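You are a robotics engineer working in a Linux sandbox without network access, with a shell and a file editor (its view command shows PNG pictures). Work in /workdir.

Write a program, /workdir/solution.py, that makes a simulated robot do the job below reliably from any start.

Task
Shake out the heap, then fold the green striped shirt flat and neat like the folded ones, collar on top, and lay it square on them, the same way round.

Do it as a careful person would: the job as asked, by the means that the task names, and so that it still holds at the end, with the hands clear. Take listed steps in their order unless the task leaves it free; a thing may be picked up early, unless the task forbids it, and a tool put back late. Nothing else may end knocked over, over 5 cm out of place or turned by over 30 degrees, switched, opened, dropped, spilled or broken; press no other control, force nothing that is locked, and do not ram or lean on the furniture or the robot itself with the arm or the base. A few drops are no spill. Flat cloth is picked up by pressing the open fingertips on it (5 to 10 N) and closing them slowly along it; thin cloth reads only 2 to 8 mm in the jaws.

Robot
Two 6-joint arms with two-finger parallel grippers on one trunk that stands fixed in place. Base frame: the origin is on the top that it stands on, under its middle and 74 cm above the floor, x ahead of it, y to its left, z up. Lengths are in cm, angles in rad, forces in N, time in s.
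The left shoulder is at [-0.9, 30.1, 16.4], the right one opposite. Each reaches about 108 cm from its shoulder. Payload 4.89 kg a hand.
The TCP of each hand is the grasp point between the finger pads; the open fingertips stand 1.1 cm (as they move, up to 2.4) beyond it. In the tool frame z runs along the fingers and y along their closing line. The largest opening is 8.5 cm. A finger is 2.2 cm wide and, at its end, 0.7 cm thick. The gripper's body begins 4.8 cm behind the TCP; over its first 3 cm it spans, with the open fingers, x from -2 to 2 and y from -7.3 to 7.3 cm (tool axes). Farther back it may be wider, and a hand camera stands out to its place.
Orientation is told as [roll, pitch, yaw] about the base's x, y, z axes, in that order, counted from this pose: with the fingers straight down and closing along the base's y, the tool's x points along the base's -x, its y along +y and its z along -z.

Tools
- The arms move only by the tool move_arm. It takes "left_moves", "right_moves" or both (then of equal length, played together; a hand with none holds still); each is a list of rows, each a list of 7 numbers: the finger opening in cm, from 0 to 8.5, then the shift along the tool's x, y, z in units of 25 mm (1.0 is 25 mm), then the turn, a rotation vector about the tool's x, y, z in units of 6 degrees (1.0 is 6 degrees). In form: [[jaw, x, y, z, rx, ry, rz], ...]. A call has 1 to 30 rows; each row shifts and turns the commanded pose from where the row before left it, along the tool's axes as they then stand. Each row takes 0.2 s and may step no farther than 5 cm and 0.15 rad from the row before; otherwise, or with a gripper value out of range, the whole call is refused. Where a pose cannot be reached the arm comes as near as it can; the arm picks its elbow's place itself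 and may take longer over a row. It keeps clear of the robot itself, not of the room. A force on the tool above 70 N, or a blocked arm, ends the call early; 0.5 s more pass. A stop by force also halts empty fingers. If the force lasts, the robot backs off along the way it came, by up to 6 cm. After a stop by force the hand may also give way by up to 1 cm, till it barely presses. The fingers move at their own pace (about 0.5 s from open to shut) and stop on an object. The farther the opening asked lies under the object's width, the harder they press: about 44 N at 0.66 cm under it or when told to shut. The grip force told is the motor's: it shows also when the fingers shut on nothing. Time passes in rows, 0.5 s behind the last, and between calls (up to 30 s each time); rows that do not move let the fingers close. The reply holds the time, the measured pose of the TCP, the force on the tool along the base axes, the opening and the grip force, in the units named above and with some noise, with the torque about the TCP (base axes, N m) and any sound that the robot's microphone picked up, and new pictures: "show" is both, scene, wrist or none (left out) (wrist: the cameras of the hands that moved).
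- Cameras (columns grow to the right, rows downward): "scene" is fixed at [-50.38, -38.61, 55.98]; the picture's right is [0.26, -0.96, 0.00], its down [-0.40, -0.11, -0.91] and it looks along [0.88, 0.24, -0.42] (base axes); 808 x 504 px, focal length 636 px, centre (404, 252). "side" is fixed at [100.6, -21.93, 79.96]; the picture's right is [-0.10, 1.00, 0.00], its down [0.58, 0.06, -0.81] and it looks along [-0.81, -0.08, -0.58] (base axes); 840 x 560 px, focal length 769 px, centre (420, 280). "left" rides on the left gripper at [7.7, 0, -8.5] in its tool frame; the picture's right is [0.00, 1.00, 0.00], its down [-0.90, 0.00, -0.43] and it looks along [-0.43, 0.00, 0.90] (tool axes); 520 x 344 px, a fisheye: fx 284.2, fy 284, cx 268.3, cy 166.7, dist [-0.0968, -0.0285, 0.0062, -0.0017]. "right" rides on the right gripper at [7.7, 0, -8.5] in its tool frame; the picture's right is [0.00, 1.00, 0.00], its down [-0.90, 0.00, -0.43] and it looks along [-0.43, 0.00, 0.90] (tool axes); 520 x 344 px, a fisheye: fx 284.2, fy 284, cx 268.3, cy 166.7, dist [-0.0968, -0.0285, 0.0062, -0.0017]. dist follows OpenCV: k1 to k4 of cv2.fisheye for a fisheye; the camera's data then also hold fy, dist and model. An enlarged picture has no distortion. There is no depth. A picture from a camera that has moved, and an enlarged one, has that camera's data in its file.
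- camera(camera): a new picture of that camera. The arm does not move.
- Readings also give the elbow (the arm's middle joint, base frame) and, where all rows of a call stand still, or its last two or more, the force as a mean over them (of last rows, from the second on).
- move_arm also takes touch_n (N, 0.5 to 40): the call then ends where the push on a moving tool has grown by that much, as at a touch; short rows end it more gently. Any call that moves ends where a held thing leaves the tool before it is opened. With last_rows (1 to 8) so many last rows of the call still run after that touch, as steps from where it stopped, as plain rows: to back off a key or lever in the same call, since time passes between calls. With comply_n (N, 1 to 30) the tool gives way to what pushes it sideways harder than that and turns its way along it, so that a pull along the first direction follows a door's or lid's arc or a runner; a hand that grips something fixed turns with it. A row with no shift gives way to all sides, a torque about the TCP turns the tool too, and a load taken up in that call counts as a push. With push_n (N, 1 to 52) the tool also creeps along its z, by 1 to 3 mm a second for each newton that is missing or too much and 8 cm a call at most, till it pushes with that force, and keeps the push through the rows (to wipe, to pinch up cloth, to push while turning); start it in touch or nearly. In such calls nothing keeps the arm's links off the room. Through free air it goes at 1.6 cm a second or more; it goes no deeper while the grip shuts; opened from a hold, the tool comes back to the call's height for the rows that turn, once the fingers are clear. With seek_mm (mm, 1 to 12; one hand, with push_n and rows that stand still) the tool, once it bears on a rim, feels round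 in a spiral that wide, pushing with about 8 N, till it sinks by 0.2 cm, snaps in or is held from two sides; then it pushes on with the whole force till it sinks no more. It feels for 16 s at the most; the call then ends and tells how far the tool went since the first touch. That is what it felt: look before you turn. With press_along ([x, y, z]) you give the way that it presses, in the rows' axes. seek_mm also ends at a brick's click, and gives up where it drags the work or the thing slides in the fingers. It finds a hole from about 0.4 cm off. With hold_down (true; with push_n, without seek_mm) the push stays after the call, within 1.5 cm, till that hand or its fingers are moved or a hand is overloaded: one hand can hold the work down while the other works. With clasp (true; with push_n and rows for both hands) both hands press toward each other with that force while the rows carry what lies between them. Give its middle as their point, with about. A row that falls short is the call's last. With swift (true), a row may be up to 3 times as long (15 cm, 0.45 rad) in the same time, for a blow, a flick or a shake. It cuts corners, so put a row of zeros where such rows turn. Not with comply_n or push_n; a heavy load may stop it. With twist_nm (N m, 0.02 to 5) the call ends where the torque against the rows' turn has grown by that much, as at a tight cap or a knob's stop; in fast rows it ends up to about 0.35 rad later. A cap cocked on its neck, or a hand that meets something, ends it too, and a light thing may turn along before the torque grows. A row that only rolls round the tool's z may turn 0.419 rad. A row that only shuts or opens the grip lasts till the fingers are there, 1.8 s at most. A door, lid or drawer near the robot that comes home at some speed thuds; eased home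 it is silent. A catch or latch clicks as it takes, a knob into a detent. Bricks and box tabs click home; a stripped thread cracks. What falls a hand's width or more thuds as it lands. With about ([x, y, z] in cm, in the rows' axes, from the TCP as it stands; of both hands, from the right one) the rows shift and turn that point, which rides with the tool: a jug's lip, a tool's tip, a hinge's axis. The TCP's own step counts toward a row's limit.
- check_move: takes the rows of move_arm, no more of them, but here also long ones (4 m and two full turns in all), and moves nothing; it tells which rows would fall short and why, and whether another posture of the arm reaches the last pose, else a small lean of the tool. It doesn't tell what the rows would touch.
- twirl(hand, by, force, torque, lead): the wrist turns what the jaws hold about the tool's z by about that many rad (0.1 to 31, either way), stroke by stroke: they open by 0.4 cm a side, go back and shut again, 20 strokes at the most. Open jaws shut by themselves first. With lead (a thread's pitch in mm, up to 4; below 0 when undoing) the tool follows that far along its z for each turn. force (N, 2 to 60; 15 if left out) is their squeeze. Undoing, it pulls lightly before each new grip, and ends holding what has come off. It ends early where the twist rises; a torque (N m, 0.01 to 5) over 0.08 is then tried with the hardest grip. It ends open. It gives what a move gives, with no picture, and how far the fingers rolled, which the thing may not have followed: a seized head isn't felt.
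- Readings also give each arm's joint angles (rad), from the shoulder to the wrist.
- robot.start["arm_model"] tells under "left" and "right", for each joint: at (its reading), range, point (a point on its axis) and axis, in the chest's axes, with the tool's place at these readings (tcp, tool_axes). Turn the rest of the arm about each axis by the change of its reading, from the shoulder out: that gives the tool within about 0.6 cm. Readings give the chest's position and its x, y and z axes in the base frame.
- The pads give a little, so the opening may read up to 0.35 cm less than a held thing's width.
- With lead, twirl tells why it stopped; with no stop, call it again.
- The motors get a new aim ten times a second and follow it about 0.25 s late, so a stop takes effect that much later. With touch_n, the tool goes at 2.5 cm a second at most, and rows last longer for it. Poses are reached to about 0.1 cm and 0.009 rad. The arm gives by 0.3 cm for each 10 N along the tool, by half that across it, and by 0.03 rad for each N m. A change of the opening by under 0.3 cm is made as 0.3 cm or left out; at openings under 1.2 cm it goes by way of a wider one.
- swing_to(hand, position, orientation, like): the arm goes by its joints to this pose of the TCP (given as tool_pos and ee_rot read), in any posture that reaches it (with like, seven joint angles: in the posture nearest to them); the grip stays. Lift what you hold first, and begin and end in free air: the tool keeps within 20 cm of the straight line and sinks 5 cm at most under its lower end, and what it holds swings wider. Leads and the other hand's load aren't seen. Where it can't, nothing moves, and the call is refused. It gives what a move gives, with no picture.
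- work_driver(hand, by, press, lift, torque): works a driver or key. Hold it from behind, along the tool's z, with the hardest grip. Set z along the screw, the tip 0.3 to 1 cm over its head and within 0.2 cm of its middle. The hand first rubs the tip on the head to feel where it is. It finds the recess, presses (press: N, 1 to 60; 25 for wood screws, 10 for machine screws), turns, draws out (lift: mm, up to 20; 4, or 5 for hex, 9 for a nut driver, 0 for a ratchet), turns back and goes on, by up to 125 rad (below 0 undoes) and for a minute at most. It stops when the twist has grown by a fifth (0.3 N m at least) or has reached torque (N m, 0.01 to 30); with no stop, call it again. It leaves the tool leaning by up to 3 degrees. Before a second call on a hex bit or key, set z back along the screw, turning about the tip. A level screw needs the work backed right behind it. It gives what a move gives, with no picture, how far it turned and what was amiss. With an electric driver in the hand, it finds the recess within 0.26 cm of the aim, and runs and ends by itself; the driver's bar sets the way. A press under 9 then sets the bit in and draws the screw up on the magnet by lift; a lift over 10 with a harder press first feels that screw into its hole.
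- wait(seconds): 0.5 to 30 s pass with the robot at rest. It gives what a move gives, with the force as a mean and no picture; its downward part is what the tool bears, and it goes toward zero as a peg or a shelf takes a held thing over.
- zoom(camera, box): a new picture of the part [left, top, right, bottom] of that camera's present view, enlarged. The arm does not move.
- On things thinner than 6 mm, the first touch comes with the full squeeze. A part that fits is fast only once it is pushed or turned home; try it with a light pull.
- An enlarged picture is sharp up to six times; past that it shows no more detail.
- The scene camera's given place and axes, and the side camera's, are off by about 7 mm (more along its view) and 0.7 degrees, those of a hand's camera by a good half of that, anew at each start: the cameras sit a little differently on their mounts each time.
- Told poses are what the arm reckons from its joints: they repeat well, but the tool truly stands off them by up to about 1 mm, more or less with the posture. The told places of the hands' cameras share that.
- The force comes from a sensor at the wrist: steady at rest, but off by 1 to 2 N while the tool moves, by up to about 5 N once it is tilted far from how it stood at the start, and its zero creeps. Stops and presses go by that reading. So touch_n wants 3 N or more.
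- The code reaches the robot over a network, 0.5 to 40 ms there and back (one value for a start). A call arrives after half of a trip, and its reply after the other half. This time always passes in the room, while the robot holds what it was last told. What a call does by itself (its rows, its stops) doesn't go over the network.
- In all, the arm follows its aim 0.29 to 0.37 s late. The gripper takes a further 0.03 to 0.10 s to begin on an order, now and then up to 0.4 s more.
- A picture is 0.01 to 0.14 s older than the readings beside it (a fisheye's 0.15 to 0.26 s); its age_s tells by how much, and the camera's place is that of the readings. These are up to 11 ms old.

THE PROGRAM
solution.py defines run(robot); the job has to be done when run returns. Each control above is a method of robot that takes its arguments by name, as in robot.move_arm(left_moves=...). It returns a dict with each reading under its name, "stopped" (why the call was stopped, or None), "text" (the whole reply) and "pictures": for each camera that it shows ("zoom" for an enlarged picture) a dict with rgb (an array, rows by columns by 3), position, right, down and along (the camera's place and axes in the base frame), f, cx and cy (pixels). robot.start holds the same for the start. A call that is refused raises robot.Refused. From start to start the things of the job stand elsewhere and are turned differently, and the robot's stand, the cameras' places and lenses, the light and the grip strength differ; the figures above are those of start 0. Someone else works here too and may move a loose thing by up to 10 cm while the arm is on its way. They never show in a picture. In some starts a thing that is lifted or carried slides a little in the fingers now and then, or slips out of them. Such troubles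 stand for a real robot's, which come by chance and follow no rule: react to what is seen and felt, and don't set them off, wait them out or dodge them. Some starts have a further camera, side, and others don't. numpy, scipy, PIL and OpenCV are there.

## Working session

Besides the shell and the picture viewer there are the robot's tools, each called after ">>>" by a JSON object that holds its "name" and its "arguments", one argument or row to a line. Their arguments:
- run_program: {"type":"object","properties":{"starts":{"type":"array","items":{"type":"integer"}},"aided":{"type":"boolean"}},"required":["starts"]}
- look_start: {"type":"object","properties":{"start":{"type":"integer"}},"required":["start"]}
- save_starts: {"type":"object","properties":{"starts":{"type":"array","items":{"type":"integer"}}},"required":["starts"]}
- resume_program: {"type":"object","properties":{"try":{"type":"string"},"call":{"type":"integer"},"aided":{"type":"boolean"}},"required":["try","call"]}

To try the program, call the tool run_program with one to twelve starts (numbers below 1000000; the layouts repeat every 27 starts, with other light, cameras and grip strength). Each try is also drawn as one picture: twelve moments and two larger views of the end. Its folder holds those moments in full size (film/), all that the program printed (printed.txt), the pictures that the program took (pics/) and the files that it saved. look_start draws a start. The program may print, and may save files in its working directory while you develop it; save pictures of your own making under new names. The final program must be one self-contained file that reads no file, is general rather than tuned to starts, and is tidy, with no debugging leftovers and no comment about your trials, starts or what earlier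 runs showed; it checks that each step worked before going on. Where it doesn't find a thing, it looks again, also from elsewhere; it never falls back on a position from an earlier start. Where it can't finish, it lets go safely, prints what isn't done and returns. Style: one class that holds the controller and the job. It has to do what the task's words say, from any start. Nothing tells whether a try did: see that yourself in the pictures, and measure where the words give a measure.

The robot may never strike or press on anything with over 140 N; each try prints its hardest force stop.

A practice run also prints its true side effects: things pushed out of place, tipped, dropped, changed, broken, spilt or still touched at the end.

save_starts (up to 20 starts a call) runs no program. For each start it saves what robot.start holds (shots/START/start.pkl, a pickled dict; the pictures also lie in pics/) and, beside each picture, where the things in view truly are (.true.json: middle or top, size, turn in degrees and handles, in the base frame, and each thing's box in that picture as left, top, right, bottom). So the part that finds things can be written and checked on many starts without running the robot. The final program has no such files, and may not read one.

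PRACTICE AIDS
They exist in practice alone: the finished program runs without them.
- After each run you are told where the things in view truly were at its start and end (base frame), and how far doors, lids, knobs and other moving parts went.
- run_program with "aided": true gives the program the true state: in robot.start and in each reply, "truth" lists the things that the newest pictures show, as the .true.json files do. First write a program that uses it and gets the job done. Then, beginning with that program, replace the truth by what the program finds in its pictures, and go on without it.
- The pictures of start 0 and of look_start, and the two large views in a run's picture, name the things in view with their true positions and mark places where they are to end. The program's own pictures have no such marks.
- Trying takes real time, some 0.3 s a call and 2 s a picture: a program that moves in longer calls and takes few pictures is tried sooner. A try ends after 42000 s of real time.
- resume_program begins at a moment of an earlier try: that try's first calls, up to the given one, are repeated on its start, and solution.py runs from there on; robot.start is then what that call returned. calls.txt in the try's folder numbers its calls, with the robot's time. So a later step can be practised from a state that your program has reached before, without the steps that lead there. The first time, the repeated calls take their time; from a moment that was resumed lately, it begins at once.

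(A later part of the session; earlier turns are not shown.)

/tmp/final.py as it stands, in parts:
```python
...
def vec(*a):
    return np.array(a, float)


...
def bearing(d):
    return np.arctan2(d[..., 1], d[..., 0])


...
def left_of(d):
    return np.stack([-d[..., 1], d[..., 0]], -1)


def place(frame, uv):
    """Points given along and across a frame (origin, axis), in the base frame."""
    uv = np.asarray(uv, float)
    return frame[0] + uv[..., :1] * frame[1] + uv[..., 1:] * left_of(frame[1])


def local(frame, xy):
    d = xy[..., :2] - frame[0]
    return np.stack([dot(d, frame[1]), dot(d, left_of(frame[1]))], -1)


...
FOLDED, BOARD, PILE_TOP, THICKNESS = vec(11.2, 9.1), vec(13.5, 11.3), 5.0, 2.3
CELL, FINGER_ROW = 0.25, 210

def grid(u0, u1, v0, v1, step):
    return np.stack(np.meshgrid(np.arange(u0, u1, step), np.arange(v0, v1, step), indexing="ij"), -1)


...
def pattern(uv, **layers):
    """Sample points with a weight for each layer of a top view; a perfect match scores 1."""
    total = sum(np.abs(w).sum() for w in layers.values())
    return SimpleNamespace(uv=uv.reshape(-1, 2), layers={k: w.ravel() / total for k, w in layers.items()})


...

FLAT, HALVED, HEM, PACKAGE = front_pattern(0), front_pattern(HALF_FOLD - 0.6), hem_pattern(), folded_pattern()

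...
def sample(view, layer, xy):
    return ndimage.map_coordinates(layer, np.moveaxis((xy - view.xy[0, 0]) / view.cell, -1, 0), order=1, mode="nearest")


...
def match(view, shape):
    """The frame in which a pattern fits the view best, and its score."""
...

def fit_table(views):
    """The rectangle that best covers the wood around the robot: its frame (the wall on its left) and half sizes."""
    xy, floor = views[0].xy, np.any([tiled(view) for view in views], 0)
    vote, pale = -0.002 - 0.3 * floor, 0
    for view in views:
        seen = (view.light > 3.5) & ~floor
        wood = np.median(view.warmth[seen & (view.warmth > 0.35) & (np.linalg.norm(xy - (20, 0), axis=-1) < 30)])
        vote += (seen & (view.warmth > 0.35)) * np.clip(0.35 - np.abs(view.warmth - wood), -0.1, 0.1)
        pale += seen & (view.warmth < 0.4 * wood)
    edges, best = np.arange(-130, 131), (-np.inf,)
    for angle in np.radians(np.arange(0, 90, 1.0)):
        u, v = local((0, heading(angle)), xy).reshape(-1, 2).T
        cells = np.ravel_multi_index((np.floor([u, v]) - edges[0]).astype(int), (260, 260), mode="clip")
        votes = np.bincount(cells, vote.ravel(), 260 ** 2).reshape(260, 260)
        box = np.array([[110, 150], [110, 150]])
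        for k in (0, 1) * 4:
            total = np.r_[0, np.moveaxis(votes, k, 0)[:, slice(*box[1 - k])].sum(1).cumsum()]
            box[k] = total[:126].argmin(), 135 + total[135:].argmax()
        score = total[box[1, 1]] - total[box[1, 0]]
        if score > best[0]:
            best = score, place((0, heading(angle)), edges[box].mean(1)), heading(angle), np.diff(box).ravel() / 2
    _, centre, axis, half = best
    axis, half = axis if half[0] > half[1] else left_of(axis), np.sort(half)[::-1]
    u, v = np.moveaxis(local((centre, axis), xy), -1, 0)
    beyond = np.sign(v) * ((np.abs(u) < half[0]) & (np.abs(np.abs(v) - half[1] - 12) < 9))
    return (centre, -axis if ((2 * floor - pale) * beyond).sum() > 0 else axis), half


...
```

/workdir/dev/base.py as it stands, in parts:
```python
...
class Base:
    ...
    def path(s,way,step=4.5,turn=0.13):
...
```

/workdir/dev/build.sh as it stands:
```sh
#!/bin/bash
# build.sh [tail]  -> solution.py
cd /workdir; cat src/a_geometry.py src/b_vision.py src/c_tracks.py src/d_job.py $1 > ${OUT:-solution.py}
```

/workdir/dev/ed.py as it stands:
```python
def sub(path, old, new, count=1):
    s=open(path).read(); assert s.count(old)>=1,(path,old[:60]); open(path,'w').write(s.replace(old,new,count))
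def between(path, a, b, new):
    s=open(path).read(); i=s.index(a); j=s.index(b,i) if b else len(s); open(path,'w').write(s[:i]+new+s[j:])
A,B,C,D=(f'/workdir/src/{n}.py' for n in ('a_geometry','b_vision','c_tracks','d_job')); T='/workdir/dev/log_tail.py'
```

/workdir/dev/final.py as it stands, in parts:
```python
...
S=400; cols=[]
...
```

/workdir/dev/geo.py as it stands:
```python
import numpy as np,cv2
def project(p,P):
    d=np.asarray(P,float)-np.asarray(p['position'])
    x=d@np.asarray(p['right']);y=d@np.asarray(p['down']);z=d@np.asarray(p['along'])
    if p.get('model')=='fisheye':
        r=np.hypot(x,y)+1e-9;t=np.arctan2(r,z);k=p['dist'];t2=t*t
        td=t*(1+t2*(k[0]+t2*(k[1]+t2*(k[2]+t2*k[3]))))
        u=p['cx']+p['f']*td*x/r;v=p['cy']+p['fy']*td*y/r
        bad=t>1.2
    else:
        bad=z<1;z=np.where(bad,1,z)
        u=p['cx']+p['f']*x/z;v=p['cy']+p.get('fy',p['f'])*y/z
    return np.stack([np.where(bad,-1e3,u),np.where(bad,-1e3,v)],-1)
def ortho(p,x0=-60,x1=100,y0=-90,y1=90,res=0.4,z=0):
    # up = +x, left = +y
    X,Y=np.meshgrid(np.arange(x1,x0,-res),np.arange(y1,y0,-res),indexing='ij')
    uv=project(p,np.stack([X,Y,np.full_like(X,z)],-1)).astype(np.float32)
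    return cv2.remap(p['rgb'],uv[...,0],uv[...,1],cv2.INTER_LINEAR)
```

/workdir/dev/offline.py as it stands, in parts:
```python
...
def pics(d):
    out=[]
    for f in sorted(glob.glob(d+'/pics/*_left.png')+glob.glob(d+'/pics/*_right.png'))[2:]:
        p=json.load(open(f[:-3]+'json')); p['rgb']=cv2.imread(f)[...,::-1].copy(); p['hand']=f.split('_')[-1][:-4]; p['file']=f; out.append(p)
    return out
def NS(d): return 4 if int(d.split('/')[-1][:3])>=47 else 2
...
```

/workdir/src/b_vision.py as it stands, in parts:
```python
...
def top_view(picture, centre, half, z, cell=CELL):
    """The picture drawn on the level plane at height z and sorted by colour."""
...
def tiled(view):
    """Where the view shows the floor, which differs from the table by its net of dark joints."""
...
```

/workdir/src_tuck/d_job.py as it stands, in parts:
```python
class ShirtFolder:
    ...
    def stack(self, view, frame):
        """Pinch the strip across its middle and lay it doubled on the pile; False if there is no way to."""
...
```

>>> {"name": "run_program", "arguments": {
  "starts": [1026,1004,1017,1006,1009,1012,1016,1019,1001,228,223,1015]
}}

```text
start 1026: the program ran to its end; ended at 18 s after 10 calls; force stops 0; side effects: none; picture: runs/047_start1026/film.png
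truly, at the start (base frame, cm): green striped shirt middle [12.6, -16.9, 3.2], its own corners (two of the hem, then the upper outer ends) [[19.1, -21.4, 0.1], [12.9, -17.6, 0.1], [14.7, -6.0, 0.1], [12.3, -26.4, 0.1]], the middle of its top edge [7.3, -10.0, 0.5], 20% lying open; folded striped shirt middle [40.4, 11.9, 3.9], turned 54.0 degrees; folded striped shirt middle [41.2, 12.1, 1.8], turned 51.0 degrees; shirt board middle [40.6, 12.4, 2.3], turned 53.0 degrees
truly, at the end (base frame, cm): green striped shirt middle [12.6, -16.9, 3.2], its own corners (two of the hem, then the upper outer ends) [[19.1, -21.4, 0.1], [12.9, -17.6, 0.1], [14.7, -6.0, 0.1], [12.3, -26.4, 0.1]], the middle of its top edge [7.3, -10.0, 0.5], 20% lying open; folded striped shirt middle [40.4, 11.9, 3.9], turned 54.0 degrees
[15. 14.] [59.5 39.5] [40.3 11.9]

start 1004: the program ran to its end; ended at 13 s after 10 calls; force stops 0; side effects: none; picture: runs/047_start1004/film.png
truly, at the start (base frame, cm): green striped shirt middle [24.0, -25.9, 3.2], its own corners (two of the hem, then the upper outer ends) [[31.9, -27.1, 0.1], [24.6, -26.4, 0.1], [21.2, -15.2, 0.1], [27.9, -34.6, 0.1]], the middle of its top edge [16.3, -22.0, 0.5], 21% lying open
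truly, at the end (base frame, cm): green striped shirt middle [24.0, -25.9, 3.2], its own corners (two of the hem, then the upper outer ends) [[31.9, -27.1, 0.1], [24.6, -26.4, 0.1], [21.2, -15.2, 0.1], [27.9, -34.6, 0.1]], the middle of its top edge [16.3, -22.0, 0.5], 21% lying open; folded striped shirt middle [19.3, 20.4, 3.9], turned 105.0 degrees; folded striped shirt middle [19.7, 21.1, 1.8], turned 102.0 degrees; shirt board middle [19.0, 20.8, 2.3], turned 104.0 degrees
[-42.   6.] [88.5 60.5] [19.6 20.3]

start 1017: the program ran to its end; ended at 14 s after 10 calls; force stops 0; side effects: none; picture: runs/047_start1017/film.png
truly, at the start (base frame, cm): green striped shirt middle [20.8, -1.2, 3.2], its own corners (two of the hem, then the upper outer ends) [[27.6, 3.0, 0.1], [21.6, -1.2, 0.1], [11.7, 5.1, 0.1], [29.4, -5.3, 0.1]], the middle of its top edge [12.4, -3.3, 0.5], 21% lying open
truly, at the end (base frame, cm): green striped shirt middle [20.8, -1.2, 3.2], its own corners (two of the hem, then the upper outer ends) [[27.6, 3.0, 0.1], [21.6, -1.2, 0.1], [11.7, 5.1, 0.1], [29.4, -5.3, 0.1]], the middle of its top edge [12.4, -3.3, 0.5], 21% lying open; folded striped shirt middle [-10.4, 24.0, 3.9], turned 155.0 degrees
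[-8.  9.] [61. 40.] [-10.3  23.7]

start 1006: the program ran to its end; ended at 20 s after 11 calls; force stops 0; side effects: none; picture: runs/047_start1006/film.png
truly, at the start (base frame, cm): green striped shirt middle [16.0, -13.5, 3.2], its own corners (two of the hem, then the upper outer ends) [[21.0, -19.7, 0.1], [16.1, -14.3, 0.1], [21.0, -3.7, 0.1], [13.0, -22.6, 0.1]], the middle of its top edge [12.8, -5.4, 0.5], 21% lying open; folded striped shirt middle [44.5, 9.6, 3.9], turned 69.0 degrees; folded striped shirt middle [45.3, 9.9, 1.8], turned 67.0 degrees; shirt board middle [44.5, 10.1, 2.3], turned 68.0 degrees
truly, at the end (base frame, cm): green striped shirt middle [16.0, -13.5, 3.2], its own corners (two of the hem, then the upper outer ends) [[21.0, -19.7, 0.1], [16.1, -14.3, 0.1], [21.0, -3.7, 0.1], [13.0, -22.6, 0.1]], the middle of its top edge [12.8, -5.4, 0.5], 21% lying open; folded striped shirt middle [44.5, 9.6, 3.9], turned 69.0 degrees; folded striped shirt middle [45.3, 9.9, 1.8], turned 67.0 degrees; shirt board middle [44.5, 10.1, 2.3], turned 68.0 degrees
[23. 13.] [59.5 39.5] [44.6  9.3]

start 1009: the program ran to its end; ended at 18 s after 10 calls; force stops 0; side effects: none; picture: runs/047_start1009/film.png
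truly, at the start (base frame, cm): green striped shirt middle [44.6, -23.6, 3.2], its own corners (two of the hem, then the upper outer ends) [[51.9, -20.4, 0.1], [45.3, -23.7, 0.1], [36.4, -16.1, 0.1], [52.5, -28.8, 0.1]], the middle of its top edge [35.9, -24.5, 0.5], 21% lying open
truly, at the end (base frame, cm): green striped shirt middle [44.6, -23.6, 3.2], its own corners (two of the hem, then the upper outer ends) [[51.9, -20.4, 0.1], [45.3, -23.7, 0.1], [36.4, -16.1, 0.1], [52.5, -28.8, 0.1]], the middle of its top edge [35.9, -24.5, 0.5], 21% lying open; folded striped shirt middle [24.6, 13.2, 3.9], turned 122.0 degrees
[ 21. -13.] [60. 40.] [24.7 13.2]

start 1012: the program ran to its end; ended at 16 s after 10 calls; force stops 0; side effects: none; picture: runs/047_start1012/film.png
truly, at the start (base frame, cm): green striped shirt middle [20.8, 19.4, 3.2], its own corners (two of the hem, then the upper outer ends) [[12.9, 17.9, 0.1], [20.1, 19.6, 0.1], [27.0, 10.2, 0.1], [14.3, 26.3, 0.1]], the middle of its top edge [29.4, 18.2, 0.5], 20% lying open
truly, at the end (base frame, cm): green striped shirt middle [20.8, 19.4, 3.2], its own corners (two of the hem, then the upper outer ends) [[12.9, 17.9, 0.1], [20.1, 19.6, 0.1], [27.0, 10.2, 0.1], [14.3, 26.3, 0.1]], the middle of its top edge [29.4, 18.2, 0.5], 20% lying open
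[37. -4.] [54.5 41. ] [ 22.1 -18.7]

start 1016: the program ran to its end; ended at 14 s after 10 calls; force stops 0; side effects: none; picture: runs/047_start1016/film.png
truly, at the start (base frame, cm): green striped shirt middle [11.7, 16.4, 3.2], its own corners (two of the hem, then the upper outer ends) [[3.8, 14.9, 0.1], [11.0, 16.6, 0.1], [17.8, 7.1, 0.1], [5.2, 23.3, 0.1]], the middle of its top edge [20.3, 15.2, 0.5], 20% lying open; folded striped shirt middle [24.2, -19.7, 3.9], turned -111.0 degrees; shirt board middle [24.2, -20.3, 2.3], turned -112.0 degrees; folded striped shirt middle [23.5, -20.1, 1.8], turned -114.0 degrees
truly, at the end (base frame, cm): green striped shirt middle [11.7, 16.4, 3.2], its own corners (two of the hem, then the upper outer ends) [[3.8, 14.9, 0.1], [11.0, 16.6, 0.1], [17.8, 7.1, 0.1], [5.2, 23.3, 0.1]], the middle of its top edge [20.3, 15.2, 0.5], 20% lying open; folded striped shirt middle [24.2, -19.7, 3.9], turned -111.0 degrees
[33. -6.] [60. 41.] [ 24.4 -19.7]

start 1019: the program ran to its end; ended at 14 s after 10 calls; force stops 0; side effects: none; picture: runs/047_start1019/film.png
truly, at the start (base frame, cm): green striped shirt middle [26.6, -2.2, 3.2], its own corners (two of the hem, then the upper outer ends) [[31.2, 4.3, 0.1], [27.2, -1.9, 0.1], [15.7, 0.1, 0.1], [36.0, -2.7, 0.1]], the middle of its top edge [19.6, -7.4, 0.5], 21% lying open
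truly, at the end (base frame, cm): green striped shirt middle [26.6, -2.2, 3.2], its own corners (two of the hem, then the upper outer ends) [[31.2, 4.3, 0.1], [27.2, -1.9, 0.1], [15.7, 0.1, 0.1], [36.0, -2.7, 0.1]], the middle of its top edge [19.6, -7.4, 0.5], 21% lying open; folded striped shirt middle [-9.3, 23.5, 3.9], turned 157.0 degrees
[-8.  8.] [61. 41.] [-9.3 23.5]

start 1001: the program ran to its end; ended at 14 s after 10 calls; force stops 0; side effects: none; picture: runs/047_start1001/film.png
truly, at the start (base frame, cm): green striped shirt middle [21.7, 21.9, 3.2], its own corners (two of the hem, then the upper outer ends) [[14.0, 19.7, 0.1], [21.0, 22.1, 0.1], [28.6, 13.2, 0.1], [14.6, 28.2, 0.1]], the middle of its top edge [30.4, 21.5, 0.5], 21% lying open; folded striped shirt middle [22.4, -19.5, 3.9], turned -100.0 degrees; folded striped shirt middle [21.8, -20.0, 1.8], turned -103.0 degrees; shirt board middle [22.5, -20.0, 2.3], turned -101.0 degrees
truly, at the end (base frame, cm): green striped shirt middle [21.7, 21.9, 3.2], its own corners (two of the hem, then the upper outer ends) [[14.0, 19.7, 0.1], [21.0, 22.1, 0.1], [28.6, 13.2, 0.1], [14.6, 28.2, 0.1]], the middle of its top edge [30.4, 21.5, 0.5], 21% lying open; folded striped shirt middle [22.4, -19.5, 3.9], turned -100.0 degrees
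[34. -8.] [58.5 40. ] [ 22.4 -19.4]

start 228: the program ran to its end; ended at 14 s after 10 calls; force stops 0; side effects: none; picture: runs/047_start228/film.png
truly, at the start (base frame, cm): green striped shirt middle [22.0, -23.2, 3.2], its own corners (two of the hem, then the upper outer ends) [[29.8, -21.6, 0.1], [22.6, -23.4, 0.1], [15.7, -14.0, 0.1], [28.5, -30.0, 0.1]], the middle of its top edge [13.3, -22.1, 0.5], 21% lying open; folded striped shirt middle [19.4, 18.8, 3.9], turned 89.0 degrees; folded striped shirt middle [19.9, 19.4, 1.8], turned 86.0 degrees
truly, at the end (base frame, cm): green striped shirt middle [22.0, -23.2, 3.2], its own corners (two of the hem, then the upper outer ends) [[29.8, -21.6, 0.1], [22.6, -23.4, 0.1], [15.7, -14.0, 0.1], [28.5, -30.0, 0.1]], the middle of its top edge [13.3, -22.1, 0.5], 21% lying open; folded striped shirt middle [19.4, 18.8, 3.9], turned 89.0 degrees
[6. 6.] [60.  40.5] [19.5 18.5]

start 223: the program ran to its end; ended at 20 s after 11 calls; force stops 0; side effects: none; picture: runs/047_start223/film.png
truly, at the start (base frame, cm): green striped shirt middle [16.0, -13.5, 3.2], its own corners (two of the hem, then the upper outer ends) [[21.0, -19.7, 0.1], [16.1, -14.3, 0.1], [21.0, -3.7, 0.1], [13.0, -22.6, 0.1]], the middle of its top edge [12.8, -5.4, 0.5], 21% lying open; folded striped shirt middle [44.5, 9.6, 3.9], turned 69.0 degrees; folded striped shirt middle [45.3, 9.9, 1.8], turned 67.0 degrees; shirt board middle [44.5, 10.1, 2.3], turned 68.0 degrees
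truly, at the end (base frame, cm): green striped shirt middle [16.0, -13.5, 3.2], its own corners (two of the hem, then the upper outer ends) [[21.0, -19.7, 0.1], [16.1, -14.3, 0.1], [21.0, -3.7, 0.1], [13.0, -22.6, 0.1]], the middle of its top edge [12.8, -5.4, 0.5], 21% lying open; folded striped shirt middle [44.5, 9.6, 3.9], turned 69.0 degrees; folded striped shirt middle [45.3, 9.9, 1.8], turned 67.0 degrees; shirt board middle [44.5, 10.1, 2.3], turned 68.0 degrees
[23. 14.] [60.  39.5] [44.4  9.4]

start 1015: the program ran to its end; ended at 18 s after 10 calls; force stops 0; side effects: none; picture: runs/047_start1015/film.png
truly, at the start (base frame, cm): green striped shirt middle [51.1, -28.1, 3.2], its own corners (two of the hem, then the upper outer ends) [[57.2, -22.9, 0.1], [51.8, -27.9, 0.1], [41.2, -23.1, 0.1], [60.1, -30.9, 0.1]], the middle of its top edge [43.0, -31.3, 0.5], 21% lying open; folded striped shirt middle [21.6, 8.5, 3.9], turned 135.0 degrees; folded striped shirt middle [21.5, 9.4, 1.8], turned 132.0 degrees; shirt board middle [21.1, 8.8, 2.3], turned 134.0 degrees
truly, at the end (base frame, cm): green striped shirt middle [51.1, -28.1, 3.2], its own corners (two of the hem, then the upper outer ends) [[57.2, -22.9, 0.1], [51.8, -27.9, 0.1], [41.2, -23.1, 0.1], [60.1, -30.9, 0.1]], the middle of its top edge [43.0, -31.3, 0.5], 21% lying open; folded striped shirt middle [21.6, 8.5, 3.9], turned 135.0 degrees
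[ 17. -17.] [60.  39.5] [21.7  8.5]
```

```bash
cd /workdir; python dev/tabtest.py 0 047 | grep -v "^[0-9]* $"; python dev/tables.py /tmp/t.jpg 047_start1004 047_start1012 047_start228 047_start1026
```

```text
0 135 [39 40 80 39] w1.0
2 0 [74 6 66 51] w1.0
5 90 [ 67 54 47 130] w0.0
7 134 [34 45 86 34] w1.0 | 134 [33 46 85 34] w1.0
10 -135 [34 46 36 84] w1.0
12 -180 [34 47 66 54] w1.0
13 10 [77 5 65 44] w1.0
16 -135 [39 40 36 84] w1.0
17 2 [74 8 67 53] w1.0
18 -135 [39 41 73 49] w1.0
20 -135 [41 41 73 49] w1.0
47_start1004 [-42.   6.] [88.5 60.5] worst out 97 wall 0.0
47_start1012 [37. -4.] [54.5 41. ] worst out 13 wall 1.0
047_start228 [6. 6.] [60.  40.5] worst out 4 wall 1.0
47_start1026 [15. 14.] [59.5 39.5] worst out 21 wall 1.0
numpy/_core/fromnumeric.py:3860: RuntimeWarning: Mean of empty slice.
  return _methods._mean(a, axis=axis, dtype=dtype,
numpy/_core/_methods.py:144: RuntimeWarning: invalid value encountered in scalar divide
  ret = ret.dtype.type(ret / rcount)
```

View /tmp/t.jpg

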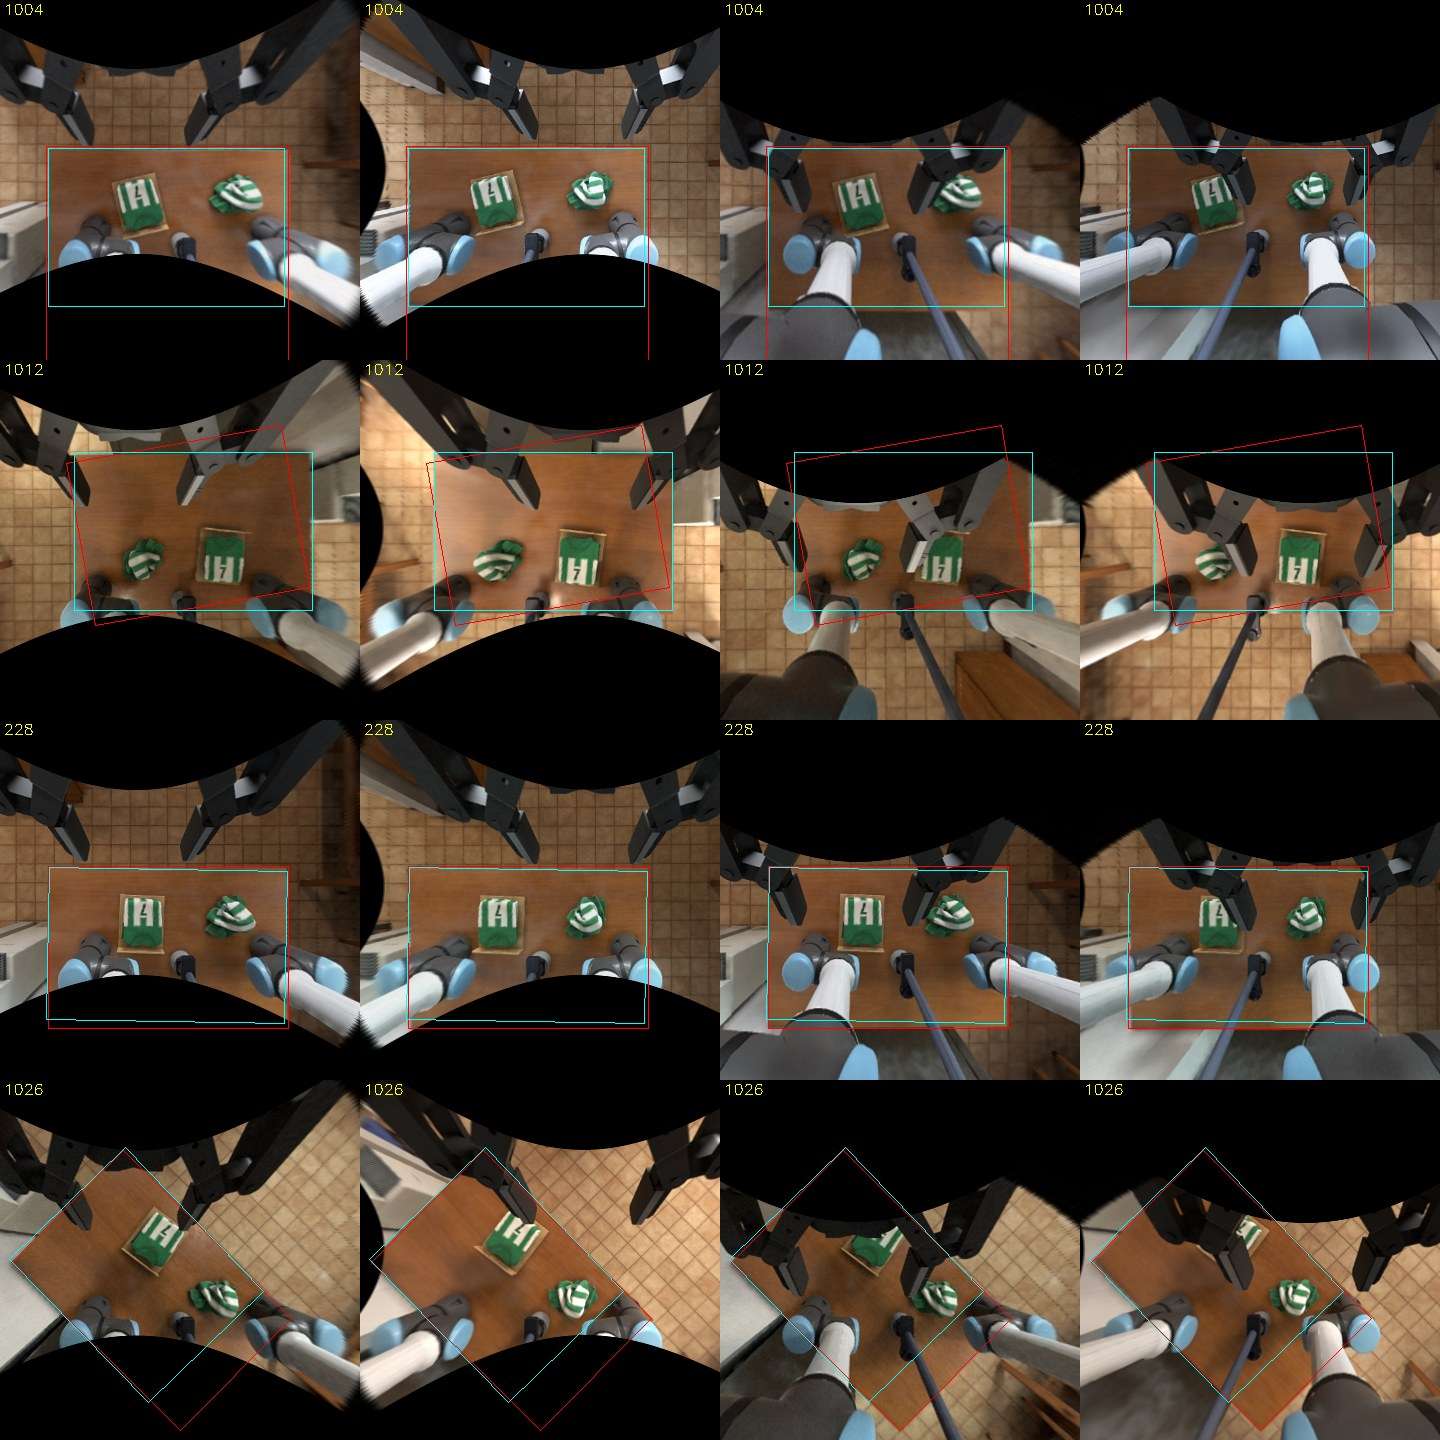

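```bash
cd /workdir; cat > dev/votes.py <<'EOF'
import sys; sys.path.insert(0,'/workdir/dev')
from offline import *
rows=[]
for d in sys.argv[2:]:
    d='/workdir/runs/'+d; views=[S.top_view(p,S.MIDDLE,90,0,.5) for p in pics(d)[:NS(d)]]; xy=views[0].xy
    floor=np.any([S.tiled(v) for v in views],0); vote=-0.002-0.3*floor; row=[]
    for v in views:
        seen=(v.light>3.5)&~floor; wood=np.median(v.warmth[seen&(v.warmth>.35)&(np.linalg.norm(xy-(20,0),axis=-1)<30)]); print(round(wood,2),end=' ')
        vote+=(seen&(v.warmth>.35))*np.clip(.35-np.abs(v.warmth-wood),-.1,.1)
        row.append(cv2.applyColorMap(np.clip(v.warmth/wood*170,0,255).astype('u1'),cv2.COLORMAP_JET)*(v.light>3.5)[...,None].astype('u1'))
    row.append(np.clip(np.stack([-vote*600,0*vote+128*floor,vote*600],-1),0,255).astype('u1')); print()
    rows.append(np.hstack([r[::-1,::-1] for r in row]))
cv2.imwrite(sys.argv[1],cv2.resize(np.vstack(rows),None,fx=.8,fy=.8),[1,88])
EOF
python dev/votes.py /tmp/t.jpg 047_start1004 047_start1012 047_start1016
```

```text
0.72 0.7 0.71 0.71 
1.06 0.76 0.99 0.75 
0.92 0.93 0.92 0.94 
```

View /tmp/t.jpg

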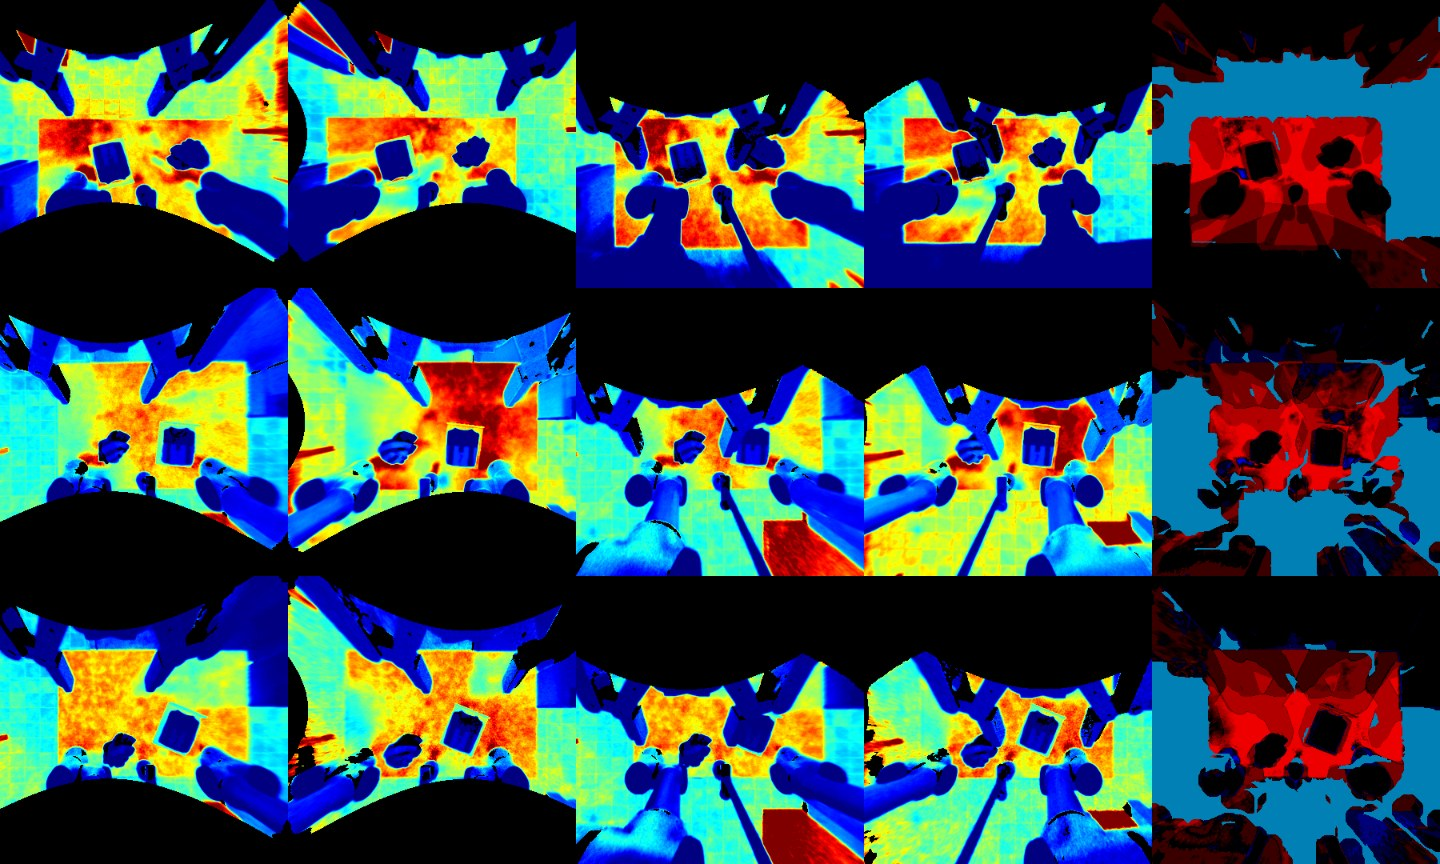

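```bash
cd /workdir; cp -r src src_047; cat > /tmp/e.py <<'EOF'
exec(open('dev/ed.py').read())
between(B,"def fit_table(views):",None,'''def find_table(views):
    """The frame of the table, with the wall on its left. Its wood is warmer in colour than all that lies around it."""
    floor = np.mean([tiled(view) for view in views], 0)
    edge = np.mean([np.clip(10 * (view.warmth - ndimage.gaussian_filter(view.warmth, 3 / view.cell)), -1, 1)
                    for view in views], 0)
    return match(SimpleNamespace(xy=views[0].xy, cell=views[0].cell, floor=floor, edge=edge), TABLE_TOP)
''')
sub(B,"FLAT, HALVED, HEM, PACKAGE =",'''def table_pattern():
    uv = grid(-75, 76, -55, 56, 1.0)
    out = (np.abs(uv) - TABLE).max(-1)
    beyond = np.sign(uv[..., 1]) * (np.abs(uv[..., 1]) > TABLE[1] + 4) * (np.abs(uv[..., 0]) < TABLE[0])
    return pattern(uv, edge=-np.sign(out) * (np.abs(out) < 4), floor=-0.2 * (out < 0) - 0.2 * beyond)


TABLE_TOP = table_pattern()
FLAT, HALVED, HEM, PACKAGE =''')
sub(B,"CELL, FINGER_ROW = 0.25, 210","TABLE = vec(60, 40)\nCELL, FINGER_ROW = 0.25, 210")
EOF
python /tmp/e.py; OUT=/tmp/final.py bash dev/build.sh
cat > dev/tab2.py <<'EOF'
import sys,glob,os,time; sys.path.insert(0,'/workdir/dev')
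from offline import *
import multiprocessing as mp
cv2.setNumThreads(1)
AUG,N=int(sys.argv[1]),int(sys.argv[2])
def aug(p,rng):
    im=p['rgb'].astype(np.float32); c=rng.uniform(-.1,.1); im*=np.exp(rng.uniform(-.35,.25)+np.array([c,rng.uniform(-.04,.04),-c]))
    im=cv2.GaussianBlur(im,(0,0),rng.uniform(.1,.9))+rng.normal(0,rng.uniform(0,3.5),im.shape); return {**p,'rgb':np.clip(im,0,255).astype(np.uint8)}
def load(d):
    out=[]
    for f in sorted(glob.glob(d+'/pics/*_left.png')+glob.glob(d+'/pics/*_right.png'))[2:2+min(N,NS(d))]:
        p=json.load(open(f[:-3]+'json')); p['rgb']=cv2.imread(f)[...,::-1].copy(); out.append(p)
    return out
def one(d):
    n=int(d.split('start')[-1]); P=load(d); rng=np.random.default_rng(n+1000*AUG)
    if AUG: P=[aug(p,rng) for p in P]
    fr,sc=S.find_table([S.top_view(p,S.MIDDLE,90,0,.5) for p in P])
    return n,np.degrees(S.bearing(S.left_of(fr[1]))),fr[0],sc
D=sorted(sum([glob.glob(f'/workdir/runs/{r}_start*') for r in sys.argv[3:]],[]),key=lambda d:int(d.split('start')[-1])%27)
t=time.time(); R=mp.Pool(2).map(one,D); print('s each',(time.time()-t)*2/len(D))
for l in range(27):
    if any(r[0]%27==l for r in R): print(l,' | '.join(f"{r[1]:.0f} {r[2][0]:.0f},{r[2][1]:.0f} {r[3]:.2f}" for r in R if r[0]%27==l))
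EOF
OMP_NUM_THREADS=1 python dev/tab2.py 0 2 026 038 041 042 043 044 047
```

```text
s each 2.017136139747424
0 135 14,13 0.18 | 135 15,13 0.17 | 135 15,14 0.18 | 135 16,14 0.18 | 135 15,14 0.18
1 -135 7,-6 0.19 | -135 7,-5 0.19
2 180 33,-7 0.16 | -0 34,-6 0.20 | -0 34,-6 0.20
3 -135 13,-6 0.19 | -135 14,-6 0.21
4 -134 14,-6 0.20 | -135 14,-5 0.19
5 180 6,6 0.19 | 180 6,6 0.17 | 180 6,6 0.18 | 179 6,6 0.17
6 180 10,12 0.20 | 180 10,10 0.21 | -180 11,10 0.23
7 135 22,14 0.20 | 135 22,14 0.20 | 135 22,14 0.18 | 135 22,14 0.19 | 135 22,14 0.20 | 135 22,14 0.20
8 -135 13,-5 0.16 | -135 14,-5 0.18
9 -135 6,-5 0.14 | -135 7,-6 0.15
10 -135 21,-13 0.12 | -134 21,-13 0.17 | -134 21,-13 0.17
11 180 10,10 0.19 | 180 10,11 0.18 | 180 10,11 0.18 | 180 10,10 0.19
12 180 6,6 0.21 | 180 6,6 0.16 | 180 5,6 0.19 | 180 6,6 0.19 | 180 6,6 0.16
13 -0 34,-6 0.20 | -0 33,-6 0.16 | -0 33,-6 0.16
14 -135 14,-5 0.19 | -135 14,-5 0.14
15 -135 21,-20 0.16 | -135 20,-21 0.19
16 -134 17,-17 0.17 | -134 17,-16 0.15 | -134 17,-16 0.15
17 -1 33,-6 0.20 | -0 34,-6 0.18 | -0 34,-6 0.18
18 -136 -7,9 0.17 | -136 -7,9 0.17 | -136 -7,9 0.17
19 180 6,5 0.22 | 180 6,7 0.20 | 180 6,6 0.26
20 -136 -8,8 0.17 | -136 -7,9 0.15 | -136 -7,9 0.15
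21 180 6,6 0.19 | 180 6,6 0.22
22 -135 14,-7 0.19 | -135 13,-5 0.19
23 180 10,11 0.22 | 180 10,10 0.19 | 180 10,12 0.22
24 180 5,6 0.18 | 180 6,6 0.16
25 -136 14,-6 0.18 | -135 14,-5 0.20
26 -179 9,11 0.21 | -180 11,10 0.21
```

```bash
cd /workdir; cat > dev/tab3.py <<'EOF'
import sys; sys.argv=[sys.argv[0],'0','4']
src=open('/workdir/dev/tab2.py').read().split("def one(d)")[0]; exec(src)
def one(a):
    d,k=a; n=int(d.split('start')[-1]); P=load(d); rng=np.random.default_rng(n+1000*k)
    if k: P=[aug(p,rng) for p in P]
    V=[S.top_view(p,S.MIDDLE,90,0,.5) for p in P]; fr,sc=S.find_table(V)
    if S.left_of(fr[1])@LAY[str(n%27)]['wall']<0: fr=fr[0],-fr[1]
    u,v=np.moveaxis(S.local(fr,V[0].xy),-1,0); far,near=[(np.abs(u)<60)&(s*v>44)&(s*v<56) for s in (1,-1)]
    fl=np.mean([S.tiled(w) for w in V],0); pale=np.mean([(w.light>3.5)&(w.warmth<.3) for w in V],0); wm=np.mean([np.clip(w.warmth,0,.6) for w in V],0)
    return n,k,fr[0],np.degrees(S.bearing(fr[1])),[round(x[near].sum()/5760-x[far].sum()/5760,2) for x in (fl,-pale,wm)]
LAY=json.load(open('/workdir/dev/layouts.json'))
D=sorted(glob.glob('/workdir/runs/047_start*'),key=lambda d:int(d.split('start')[-1])%27)
R=mp.Pool(2).map(one,[(d,k) for d in D for k in range(4)])
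for i in range(0,len(R),4): print(R[i][0]%27,' | '.join(f"{r[2][0]:.0f},{r[2][1]:.0f} {r[3]:.0f} {[float(x) for x in r[4]]}" for r in R[i:i+4]))
EOF
OMP_NUM_THREADS=1 python dev/tab3.py
```

```text
0 15,14 45 [0.49, 0.54, 0.25] | 15,14 45 [0.41, 0.51, 0.22] | 15,14 45 [0.44, 0.52, 0.24] | 15,14 45 [0.44, 0.57, 0.24]
2 34,-6 -90 [0.23, 0.0, 0.14] | 34,-6 -90 [0.19, 0.01, 0.14] | 34,-6 -90 [0.21, -0.02, 0.12] | 34,-6 -90 [0.2, 0.05, 0.17]
5 6,6 89 [0.39, 0.28, 0.24] | 6,6 90 [0.4, 0.3, 0.25] | 6,6 89 [0.38, 0.23, 0.18] | 6,6 89 [0.39, 0.28, 0.21]
7 22,14 45 [0.29, 0.16, 0.08] | 22,14 45 [0.21, 0.24, 0.08] | 22,14 45 [0.26, 0.34, 0.1] | 22,14 45 [0.25, 0.24, 0.1]
7 22,14 45 [0.42, 0.61, 0.22] | 22,14 45 [0.35, 0.61, 0.23] | 22,14 45 [0.36, 0.55, 0.2] | 22,14 45 [0.37, 0.63, 0.23]
10 21,-13 136 [0.3, 0.51, 0.2] | 21,-13 136 [0.3, 0.58, 0.18] | 21,-13 136 [0.29, 0.46, 0.17] | 21,-13 136 [0.26, 0.51, 0.18]
12 6,6 90 [0.39, 0.31, 0.23] | 6,6 90 [0.36, 0.34, 0.21] | 6,6 90 [0.37, 0.26, 0.19] | 6,6 90 [0.37, 0.35, 0.23]
13 33,-5 -90 [0.26, 0.02, 0.14] | 33,-6 -90 [0.17, -0.11, 0.07] | 33,-5 -90 [0.2, 0.01, 0.15] | 33,-6 -90 [0.16, -0.01, 0.1]
16 17,-16 136 [0.39, 0.4, 0.22] | 17,-16 136 [0.4, 0.48, 0.21] | 17,-16 136 [0.39, 0.4, 0.14] | 17,-16 136 [0.4, 0.38, 0.21]
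17 33,-6 -90 [0.17, 0.07, 0.18] | 33,-6 -90 [0.07, 0.07, 0.15] | 34,-6 -90 [0.17, 0.03, 0.15] | 34,-6 -90 [0.16, 0.08, 0.19]
18 -8,8 134 [0.49, 0.29, 0.39] | -8,8 134 [0.47, 0.28, 0.38] | -8,8 134 [0.45, 0.3, 0.39] | -8,8 134 [0.49, 0.26, 0.34]
20 -8,8 135 [0.53, 0.22, 0.37] | -8,8 135 [0.44, 0.27, 0.37] | -8,8 135 [0.49, 0.23, 0.36] | -8,8 135 [0.53, 0.27, 0.38]
```

```bash
cd /workdir; cat > /tmp/e.py <<'EOF'
exec(open('dev/ed.py').read())
sub(B,"floor = np.mean([tiled(view) for view in views], 0)","floor = np.mean([tiled(view) + np.clip(view.warmth, 0, 0.6) for view in views], 0)")
sub(B,"floor=-0.2 * (out < 0) - 0.2 * beyond","floor=-0.2 * beyond")
EOF
python /tmp/e.py; OUT=/tmp/final.py bash dev/build.sh
for a in 1 2; do OMP_NUM_THREADS=1 python dev/tab2.py $a 4 026 038 041 042 043 044 047; done
```

```text
s each 2.0461110151731052
0 135 14,13 0.35 | 135 15,13 0.29 | 135 15,14 0.33 | 135 16,13 0.33 | 135 15,14 0.30
1 -135 7,-6 0.33 | -135 7,-5 0.34
2 180 33,-7 0.30 | 180 34,-6 0.34 | -0 34,-6 0.25
3 -135 13,-6 0.34 | -135 14,-6 0.35
4 -134 14,-6 0.34 | -135 14,-5 0.36
5 180 6,6 0.37 | 180 6,6 0.33 | 180 6,6 0.34 | 180 6,6 0.29
6 180 10,12 0.36 | 180 10,10 0.41 | -180 11,10 0.42
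7 135 22,14 0.35 | 135 22,14 0.36 | 135 22,14 0.33 | 135 22,14 0.36 | 135 22,14 0.35 | 135 22,14 0.35
8 -135 13,-5 0.29 | -135 13,-5 0.32
9 -135 6,-5 0.26 | -135 7,-6 0.29
10 -135 21,-13 0.26 | -134 21,-13 0.31 | -134 21,-13 0.28
11 -180 10,10 0.38 | 180 10,11 0.33 | 180 10,11 0.34 | 180 10,10 0.36
12 180 6,6 0.37 | -180 6,6 0.29 | 180 5,6 0.35 | 180 6,6 0.36 | 180 6,6 0.27
13 180 34,-6 0.31 | 180 33,-6 0.28 | 180 -2,-90 0.19
14 -135 14,-5 0.35 | -135 14,-5 0.27
15 -135 21,-20 0.29 | -135 20,-21 0.33
16 -134 17,-17 0.30 | -134 17,-16 0.29 | -134 17,-16 0.24
17 179 33,-6 0.31 | 180 34,-6 0.33 | -0 33,-6 0.22
18 -136 -7,9 0.30 | -136 -7,9 0.32 | -136 -8,8 0.32
19 179 5,5 0.40 | 180 6,7 0.38 | 180 6,6 0.48
20 -136 -8,8 0.33 | -136 -7,9 0.27 | -135 -8,8 0.27
21 180 6,6 0.34 | 180 6,6 0.40
22 -135 14,-7 0.34 | -135 13,-5 0.34
23 180 10,11 0.41 | 180 10,10 0.36 | 180 10,12 0.39
24 180 5,6 0.36 | 180 6,6 0.30
25 -136 14,-6 0.29 | -135 14,-5 0.35
26 -179 9,11 0.37 | -180 11,10 0.39
s each 1.8368728221991124
0 135 14,13 0.35 | 135 15,13 0.31 | 135 15,14 0.33 | 135 16,13 0.33 | 135 15,14 0.30
1 -136 7,-6 0.33 | -135 7,-5 0.34
2 180 33,-7 0.30 | 180 34,-6 0.35 | -0 34,-6 0.25
3 -135 13,-6 0.34 | -135 14,-6 0.36
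4 -134 14,-6 0.37 | -135 14,-5 0.36
5 180 6,6 0.36 | 179 6,6 0.32 | 180 6,6 0.33 | 179 6,6 0.28
6 180 10,12 0.37 | 180 10,10 0.39 | -180 11,10 0.41
7 135 22,14 0.36 | 135 22,14 0.35 | 135 22,14 0.34 | 135 22,14 0.35 | 135 22,14 0.35 | 135 22,14 0.35
8 -135 13,-5 0.31 | -135 13,-5 0.31
9 -135 6,-5 0.26 | -136 7,-6 0.29
10 -135 21,-13 0.25 | -134 21,-13 0.30 | -134 21,-13 0.28
11 -180 10,10 0.38 | 180 10,11 0.34 | 180 10,11 0.34 | 180 10,10 0.35
12 180 6,6 0.37 | 180 6,6 0.30 | 180 5,6 0.36 | 180 6,6 0.37 | 180 6,6 0.28
13 180 34,-6 0.33 | 180 33,-6 0.29 | 0 33,-5 0.19
14 -135 14,-5 0.35 | -135 14,-5 0.27
15 -135 20,-20 0.27 | -135 20,-21 0.32
16 -134 17,-17 0.31 | -134 17,-16 0.29 | -134 17,-16 0.24
17 179 33,-6 0.32 | 180 34,-6 0.30 | -0 34,-6 0.23
18 -136 -7,9 0.31 | -136 -7,9 0.31 | -136 -8,8 0.31
19 179 5,5 0.41 | 180 6,7 0.38 | 180 6,6 0.48
20 -136 -8,8 0.32 | -136 -7,9 0.29 | -135 -8,8 0.27
21 180 6,6 0.35 | 180 6,6 0.40
22 -135 14,-7 0.33 | -135 13,-5 0.35
23 180 10,11 0.40 | 180 10,10 0.36 | 180 10,12 0.41
24 180 5,6 0.35 | 180 6,6 0.30
25 -136 14,-6 0.33 | -135 14,-5 0.34
26 -179 9,11 0.38 | 180 10,10 0.38
```

```bash
cd /workdir; cat > /tmp/e.py <<'EOF'
exec(open('dev/ed.py').read())
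between(B,"def find_table(views):",None,'''def find_table(views):
    """The frame of the table, with the wall on its left. The table is warmer in colour than the floor and the wall."""
    def mean(layer):
        return np.mean([layer(view) for view in views], 0)

    edge = mean(lambda view: np.clip(10 * (view.warmth - ndimage.gaussian_filter(view.warmth, 3 / view.cell)), -1, 1))
    joint = SimpleNamespace(xy=views[0].xy, cell=views[0].cell, edge=edge, floor=mean(tiled))
    (centre, axis), _ = match(joint, TABLE_TOP)
    unlike_wall = joint.floor + mean(lambda view: np.clip(view.warmth, 0, 0.6))
    beyond = grid(-TABLE[0], TABLE[0], TABLE[1] + 4, TABLE[1] + 16, 1.0)
    return min((centre, axis), (centre, -axis), key=lambda frame: sample(joint, unlike_wall, place(frame, beyond)).sum())
''')
between(B,"def table_pattern():","TABLE_TOP =",'''def table_pattern():
    uv = grid(-63.5, 64, -43.5, 44, 1.0)
    out = (np.abs(uv) - TABLE).max(-1)
    return pattern(uv, edge=-np.sign(out) * (np.abs(out) < 4), floor=-0.2 * (out < 0))


''')
s=open('dev/tab2.py').read().replace("fr,sc=S.find_table([S.top_view(p,S.MIDDLE,90,0,.5) for p in P])","fr=S.find_table([S.top_view(p,S.MIDDLE,90,0,.5) for p in P]); sc=0").replace(" {r[3]:.2f}","")
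open('dev/tab2.py','w').write(s)
EOF
python /tmp/e.py; OUT=/tmp/final.py bash dev/build.sh
OMP_NUM_THREADS=1 python dev/tab2.py 1 4 026 038 041 042 043 044 047; for a in 2 3 4 5 6 7; do OMP_NUM_THREADS=1 python dev/tab2.py $a 4 047 | tail -n +2| tr '\n' ';'; echo; done
```

```text
s each 1.4926427816733336
0 134 15,14 | 135 15,13 | 135 15,14 | 134 15,13 | 135 15,14
1 -136 7,-6 | -135 7,-5
2 179 33,-7 | 180 34,-6 | -0 34,-6
3 -135 13,-6 | -135 14,-6
4 -134 13,-6 | -134 14,-6
5 180 6,6 | 180 6,6 | 180 5,6 | 179 6,6
6 180 10,12 | 180 10,10 | 180 11,10
7 135 22,14 | 135 22,14 | 135 23,14 | 135 22,14 | 135 22,14 | 135 22,14
8 -135 13,-5 | -135 13,-5
9 -135 6,-5 | -135 7,-6
10 -134 20,-12 | -134 20,-13 | -134 21,-13
11 180 10,10 | 180 10,10 | -179 9,11 | 180 10,10
12 180 6,6 | 180 6,6 | 180 5,6 | 180 6,5 | 180 6,6
13 180 34,-6 | -180 33,-6 | 0 33,-6
14 -135 14,-6 | -135 14,-5
15 -135 21,-20 | -135 21,-21
16 -134 17,-17 | -135 17,-16 | -135 17,-16
17 -1 33,-6 | 180 33,-6 | -0 34,-6
18 -135 -7,9 | -135 -8,8 | -135 -8,8
19 180 5,6 | 180 6,8 | 180 6,6
20 -135 -8,8 | -135 -8,8 | -135 -8,8
21 180 6,6 | 180 6,6
22 -135 14,-6 | -135 13,-6
23 180 10,11 | 180 10,11 | 180 10,12
24 -180 5,6 | -180 5,5
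25 -136 14,-7 | -135 14,-5
26 180 10,10 | 180 10,10
0 135 15,14;2 -0 34,-6;5 179 6,6;7 135 22,14 | 135 22,14;10 -134 21,-13;12 180 6,6;13 0 33,-6;16 -135 17,-16;17 -0 34,-6;18 -135 -8,8;20 -135 -8,8;
0 135 15,14;2 -0 34,-6;5 179 6,6;7 135 22,14 | 135 22,14;10 -134 21,-13;12 180 6,6;13 1 33,-5;16 -135 17,-16;17 -0 34,-6;18 -135 -8,8;20 -135 -8,8;
0 135 15,14;2 -0 34,-6;5 179 6,6;7 135 22,14 | 135 22,14;10 -134 21,-13;12 180 6,6;13 1 33,-5;16 -135 17,-16;17 -0 34,-6;18 -135 -8,8;20 -135 -8,8;
0 135 15,14;2 -0 34,-6;5 179 6,6;7 135 22,14 | 135 22,14;10 -134 21,-13;12 180 6,6;13 0 33,-5;16 -135 17,-16;17 -0 33,-6;18 -135 -8,8;20 -135 -8,8;
0 135 15,14;2 -0 34,-6;5 179 6,6;7 135 22,14 | 135 22,14;10 -134 21,-13;12 180 6,6;13 0 33,-5;16 -135 17,-16;17 -0 34,-6;18 -135 -8,8;20 -135 -8,8;
0 135 15,14;2 -0 34,-6;5 179 6,6;7 135 22,14 | 135 22,14;10 -134 21,-13;12 180 6,6;13 -0 34,-5;16 -135 17,-16;17 -0 33,-6;18 -135 -8,8;20 -135 -8,8;
```

```bash
cd /workdir; grep -n "self.table\|fit_table" src/*.py; grep -ln "fit_table\|\.table" dev/*.py; grep -n "table\|190" dev/sim.py
```

```text
src/d_job.py:9:        self.table = self.pile = self.outline = None
src/d_job.py:95:        return np.min([-outside(*self.table, xy), outside(self.pile, BOARD, xy), post, *feet], 0)
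src/d_job.py:106:        if self.table:
src/d_job.py:107:            frame, half = self.table
src/d_job.py:228:        return 0.08 * excess(-np.min(gaps, 0)).sum() + 0.02 * excess(outside(*self.table, top)).sum()
src/d_job.py:322:        frame, half = self.table
src/d_job.py:332:        self.table = fit_table([top_view(picture, MIDDLE, 90, 0, 0.5) for picture in pictures])
src/d_job.py:361:            pieces = blobs(keep_only(view, view.mask & (pile > 1.5) & (outside(*self.table, view.xy) < 12)), 50)
src/d_job.py:634:        pieces = blobs(keep_only(view, view.mask & (outside(*self.table, view.xy) < 3)), 50)
dev/exp_base.py
dev/exp_tail.py
dev/halves.py
dev/halves2.py
dev/insp.py
dev/insp2.py
dev/log_tail.py
dev/margin.py
dev/offline.py
dev/regress.py
dev/replan.py
dev/scores.py
dev/sim.py
dev/tables.py
dev/tabtest.py
dev/why.py
16:        s.table=((np.array(L['table'][0]),np.array(L['table'][1])),np.array(L['table'][2])); s.pile=tuple(map(np.array,L['seen_pile']))
58:        xy=hit(0); img=np.where((outside(*s.table,xy)<0)[...,None],(170,105,60),(190,150,108)).astype(np.uint8)
59:        img[((xy-s.table[0][0])@s.wall>s.table[1].min())]=(215,215,210)
61:        img[outside(s.pile,BOARD,hit(1))<0]=(190,150,90)
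```

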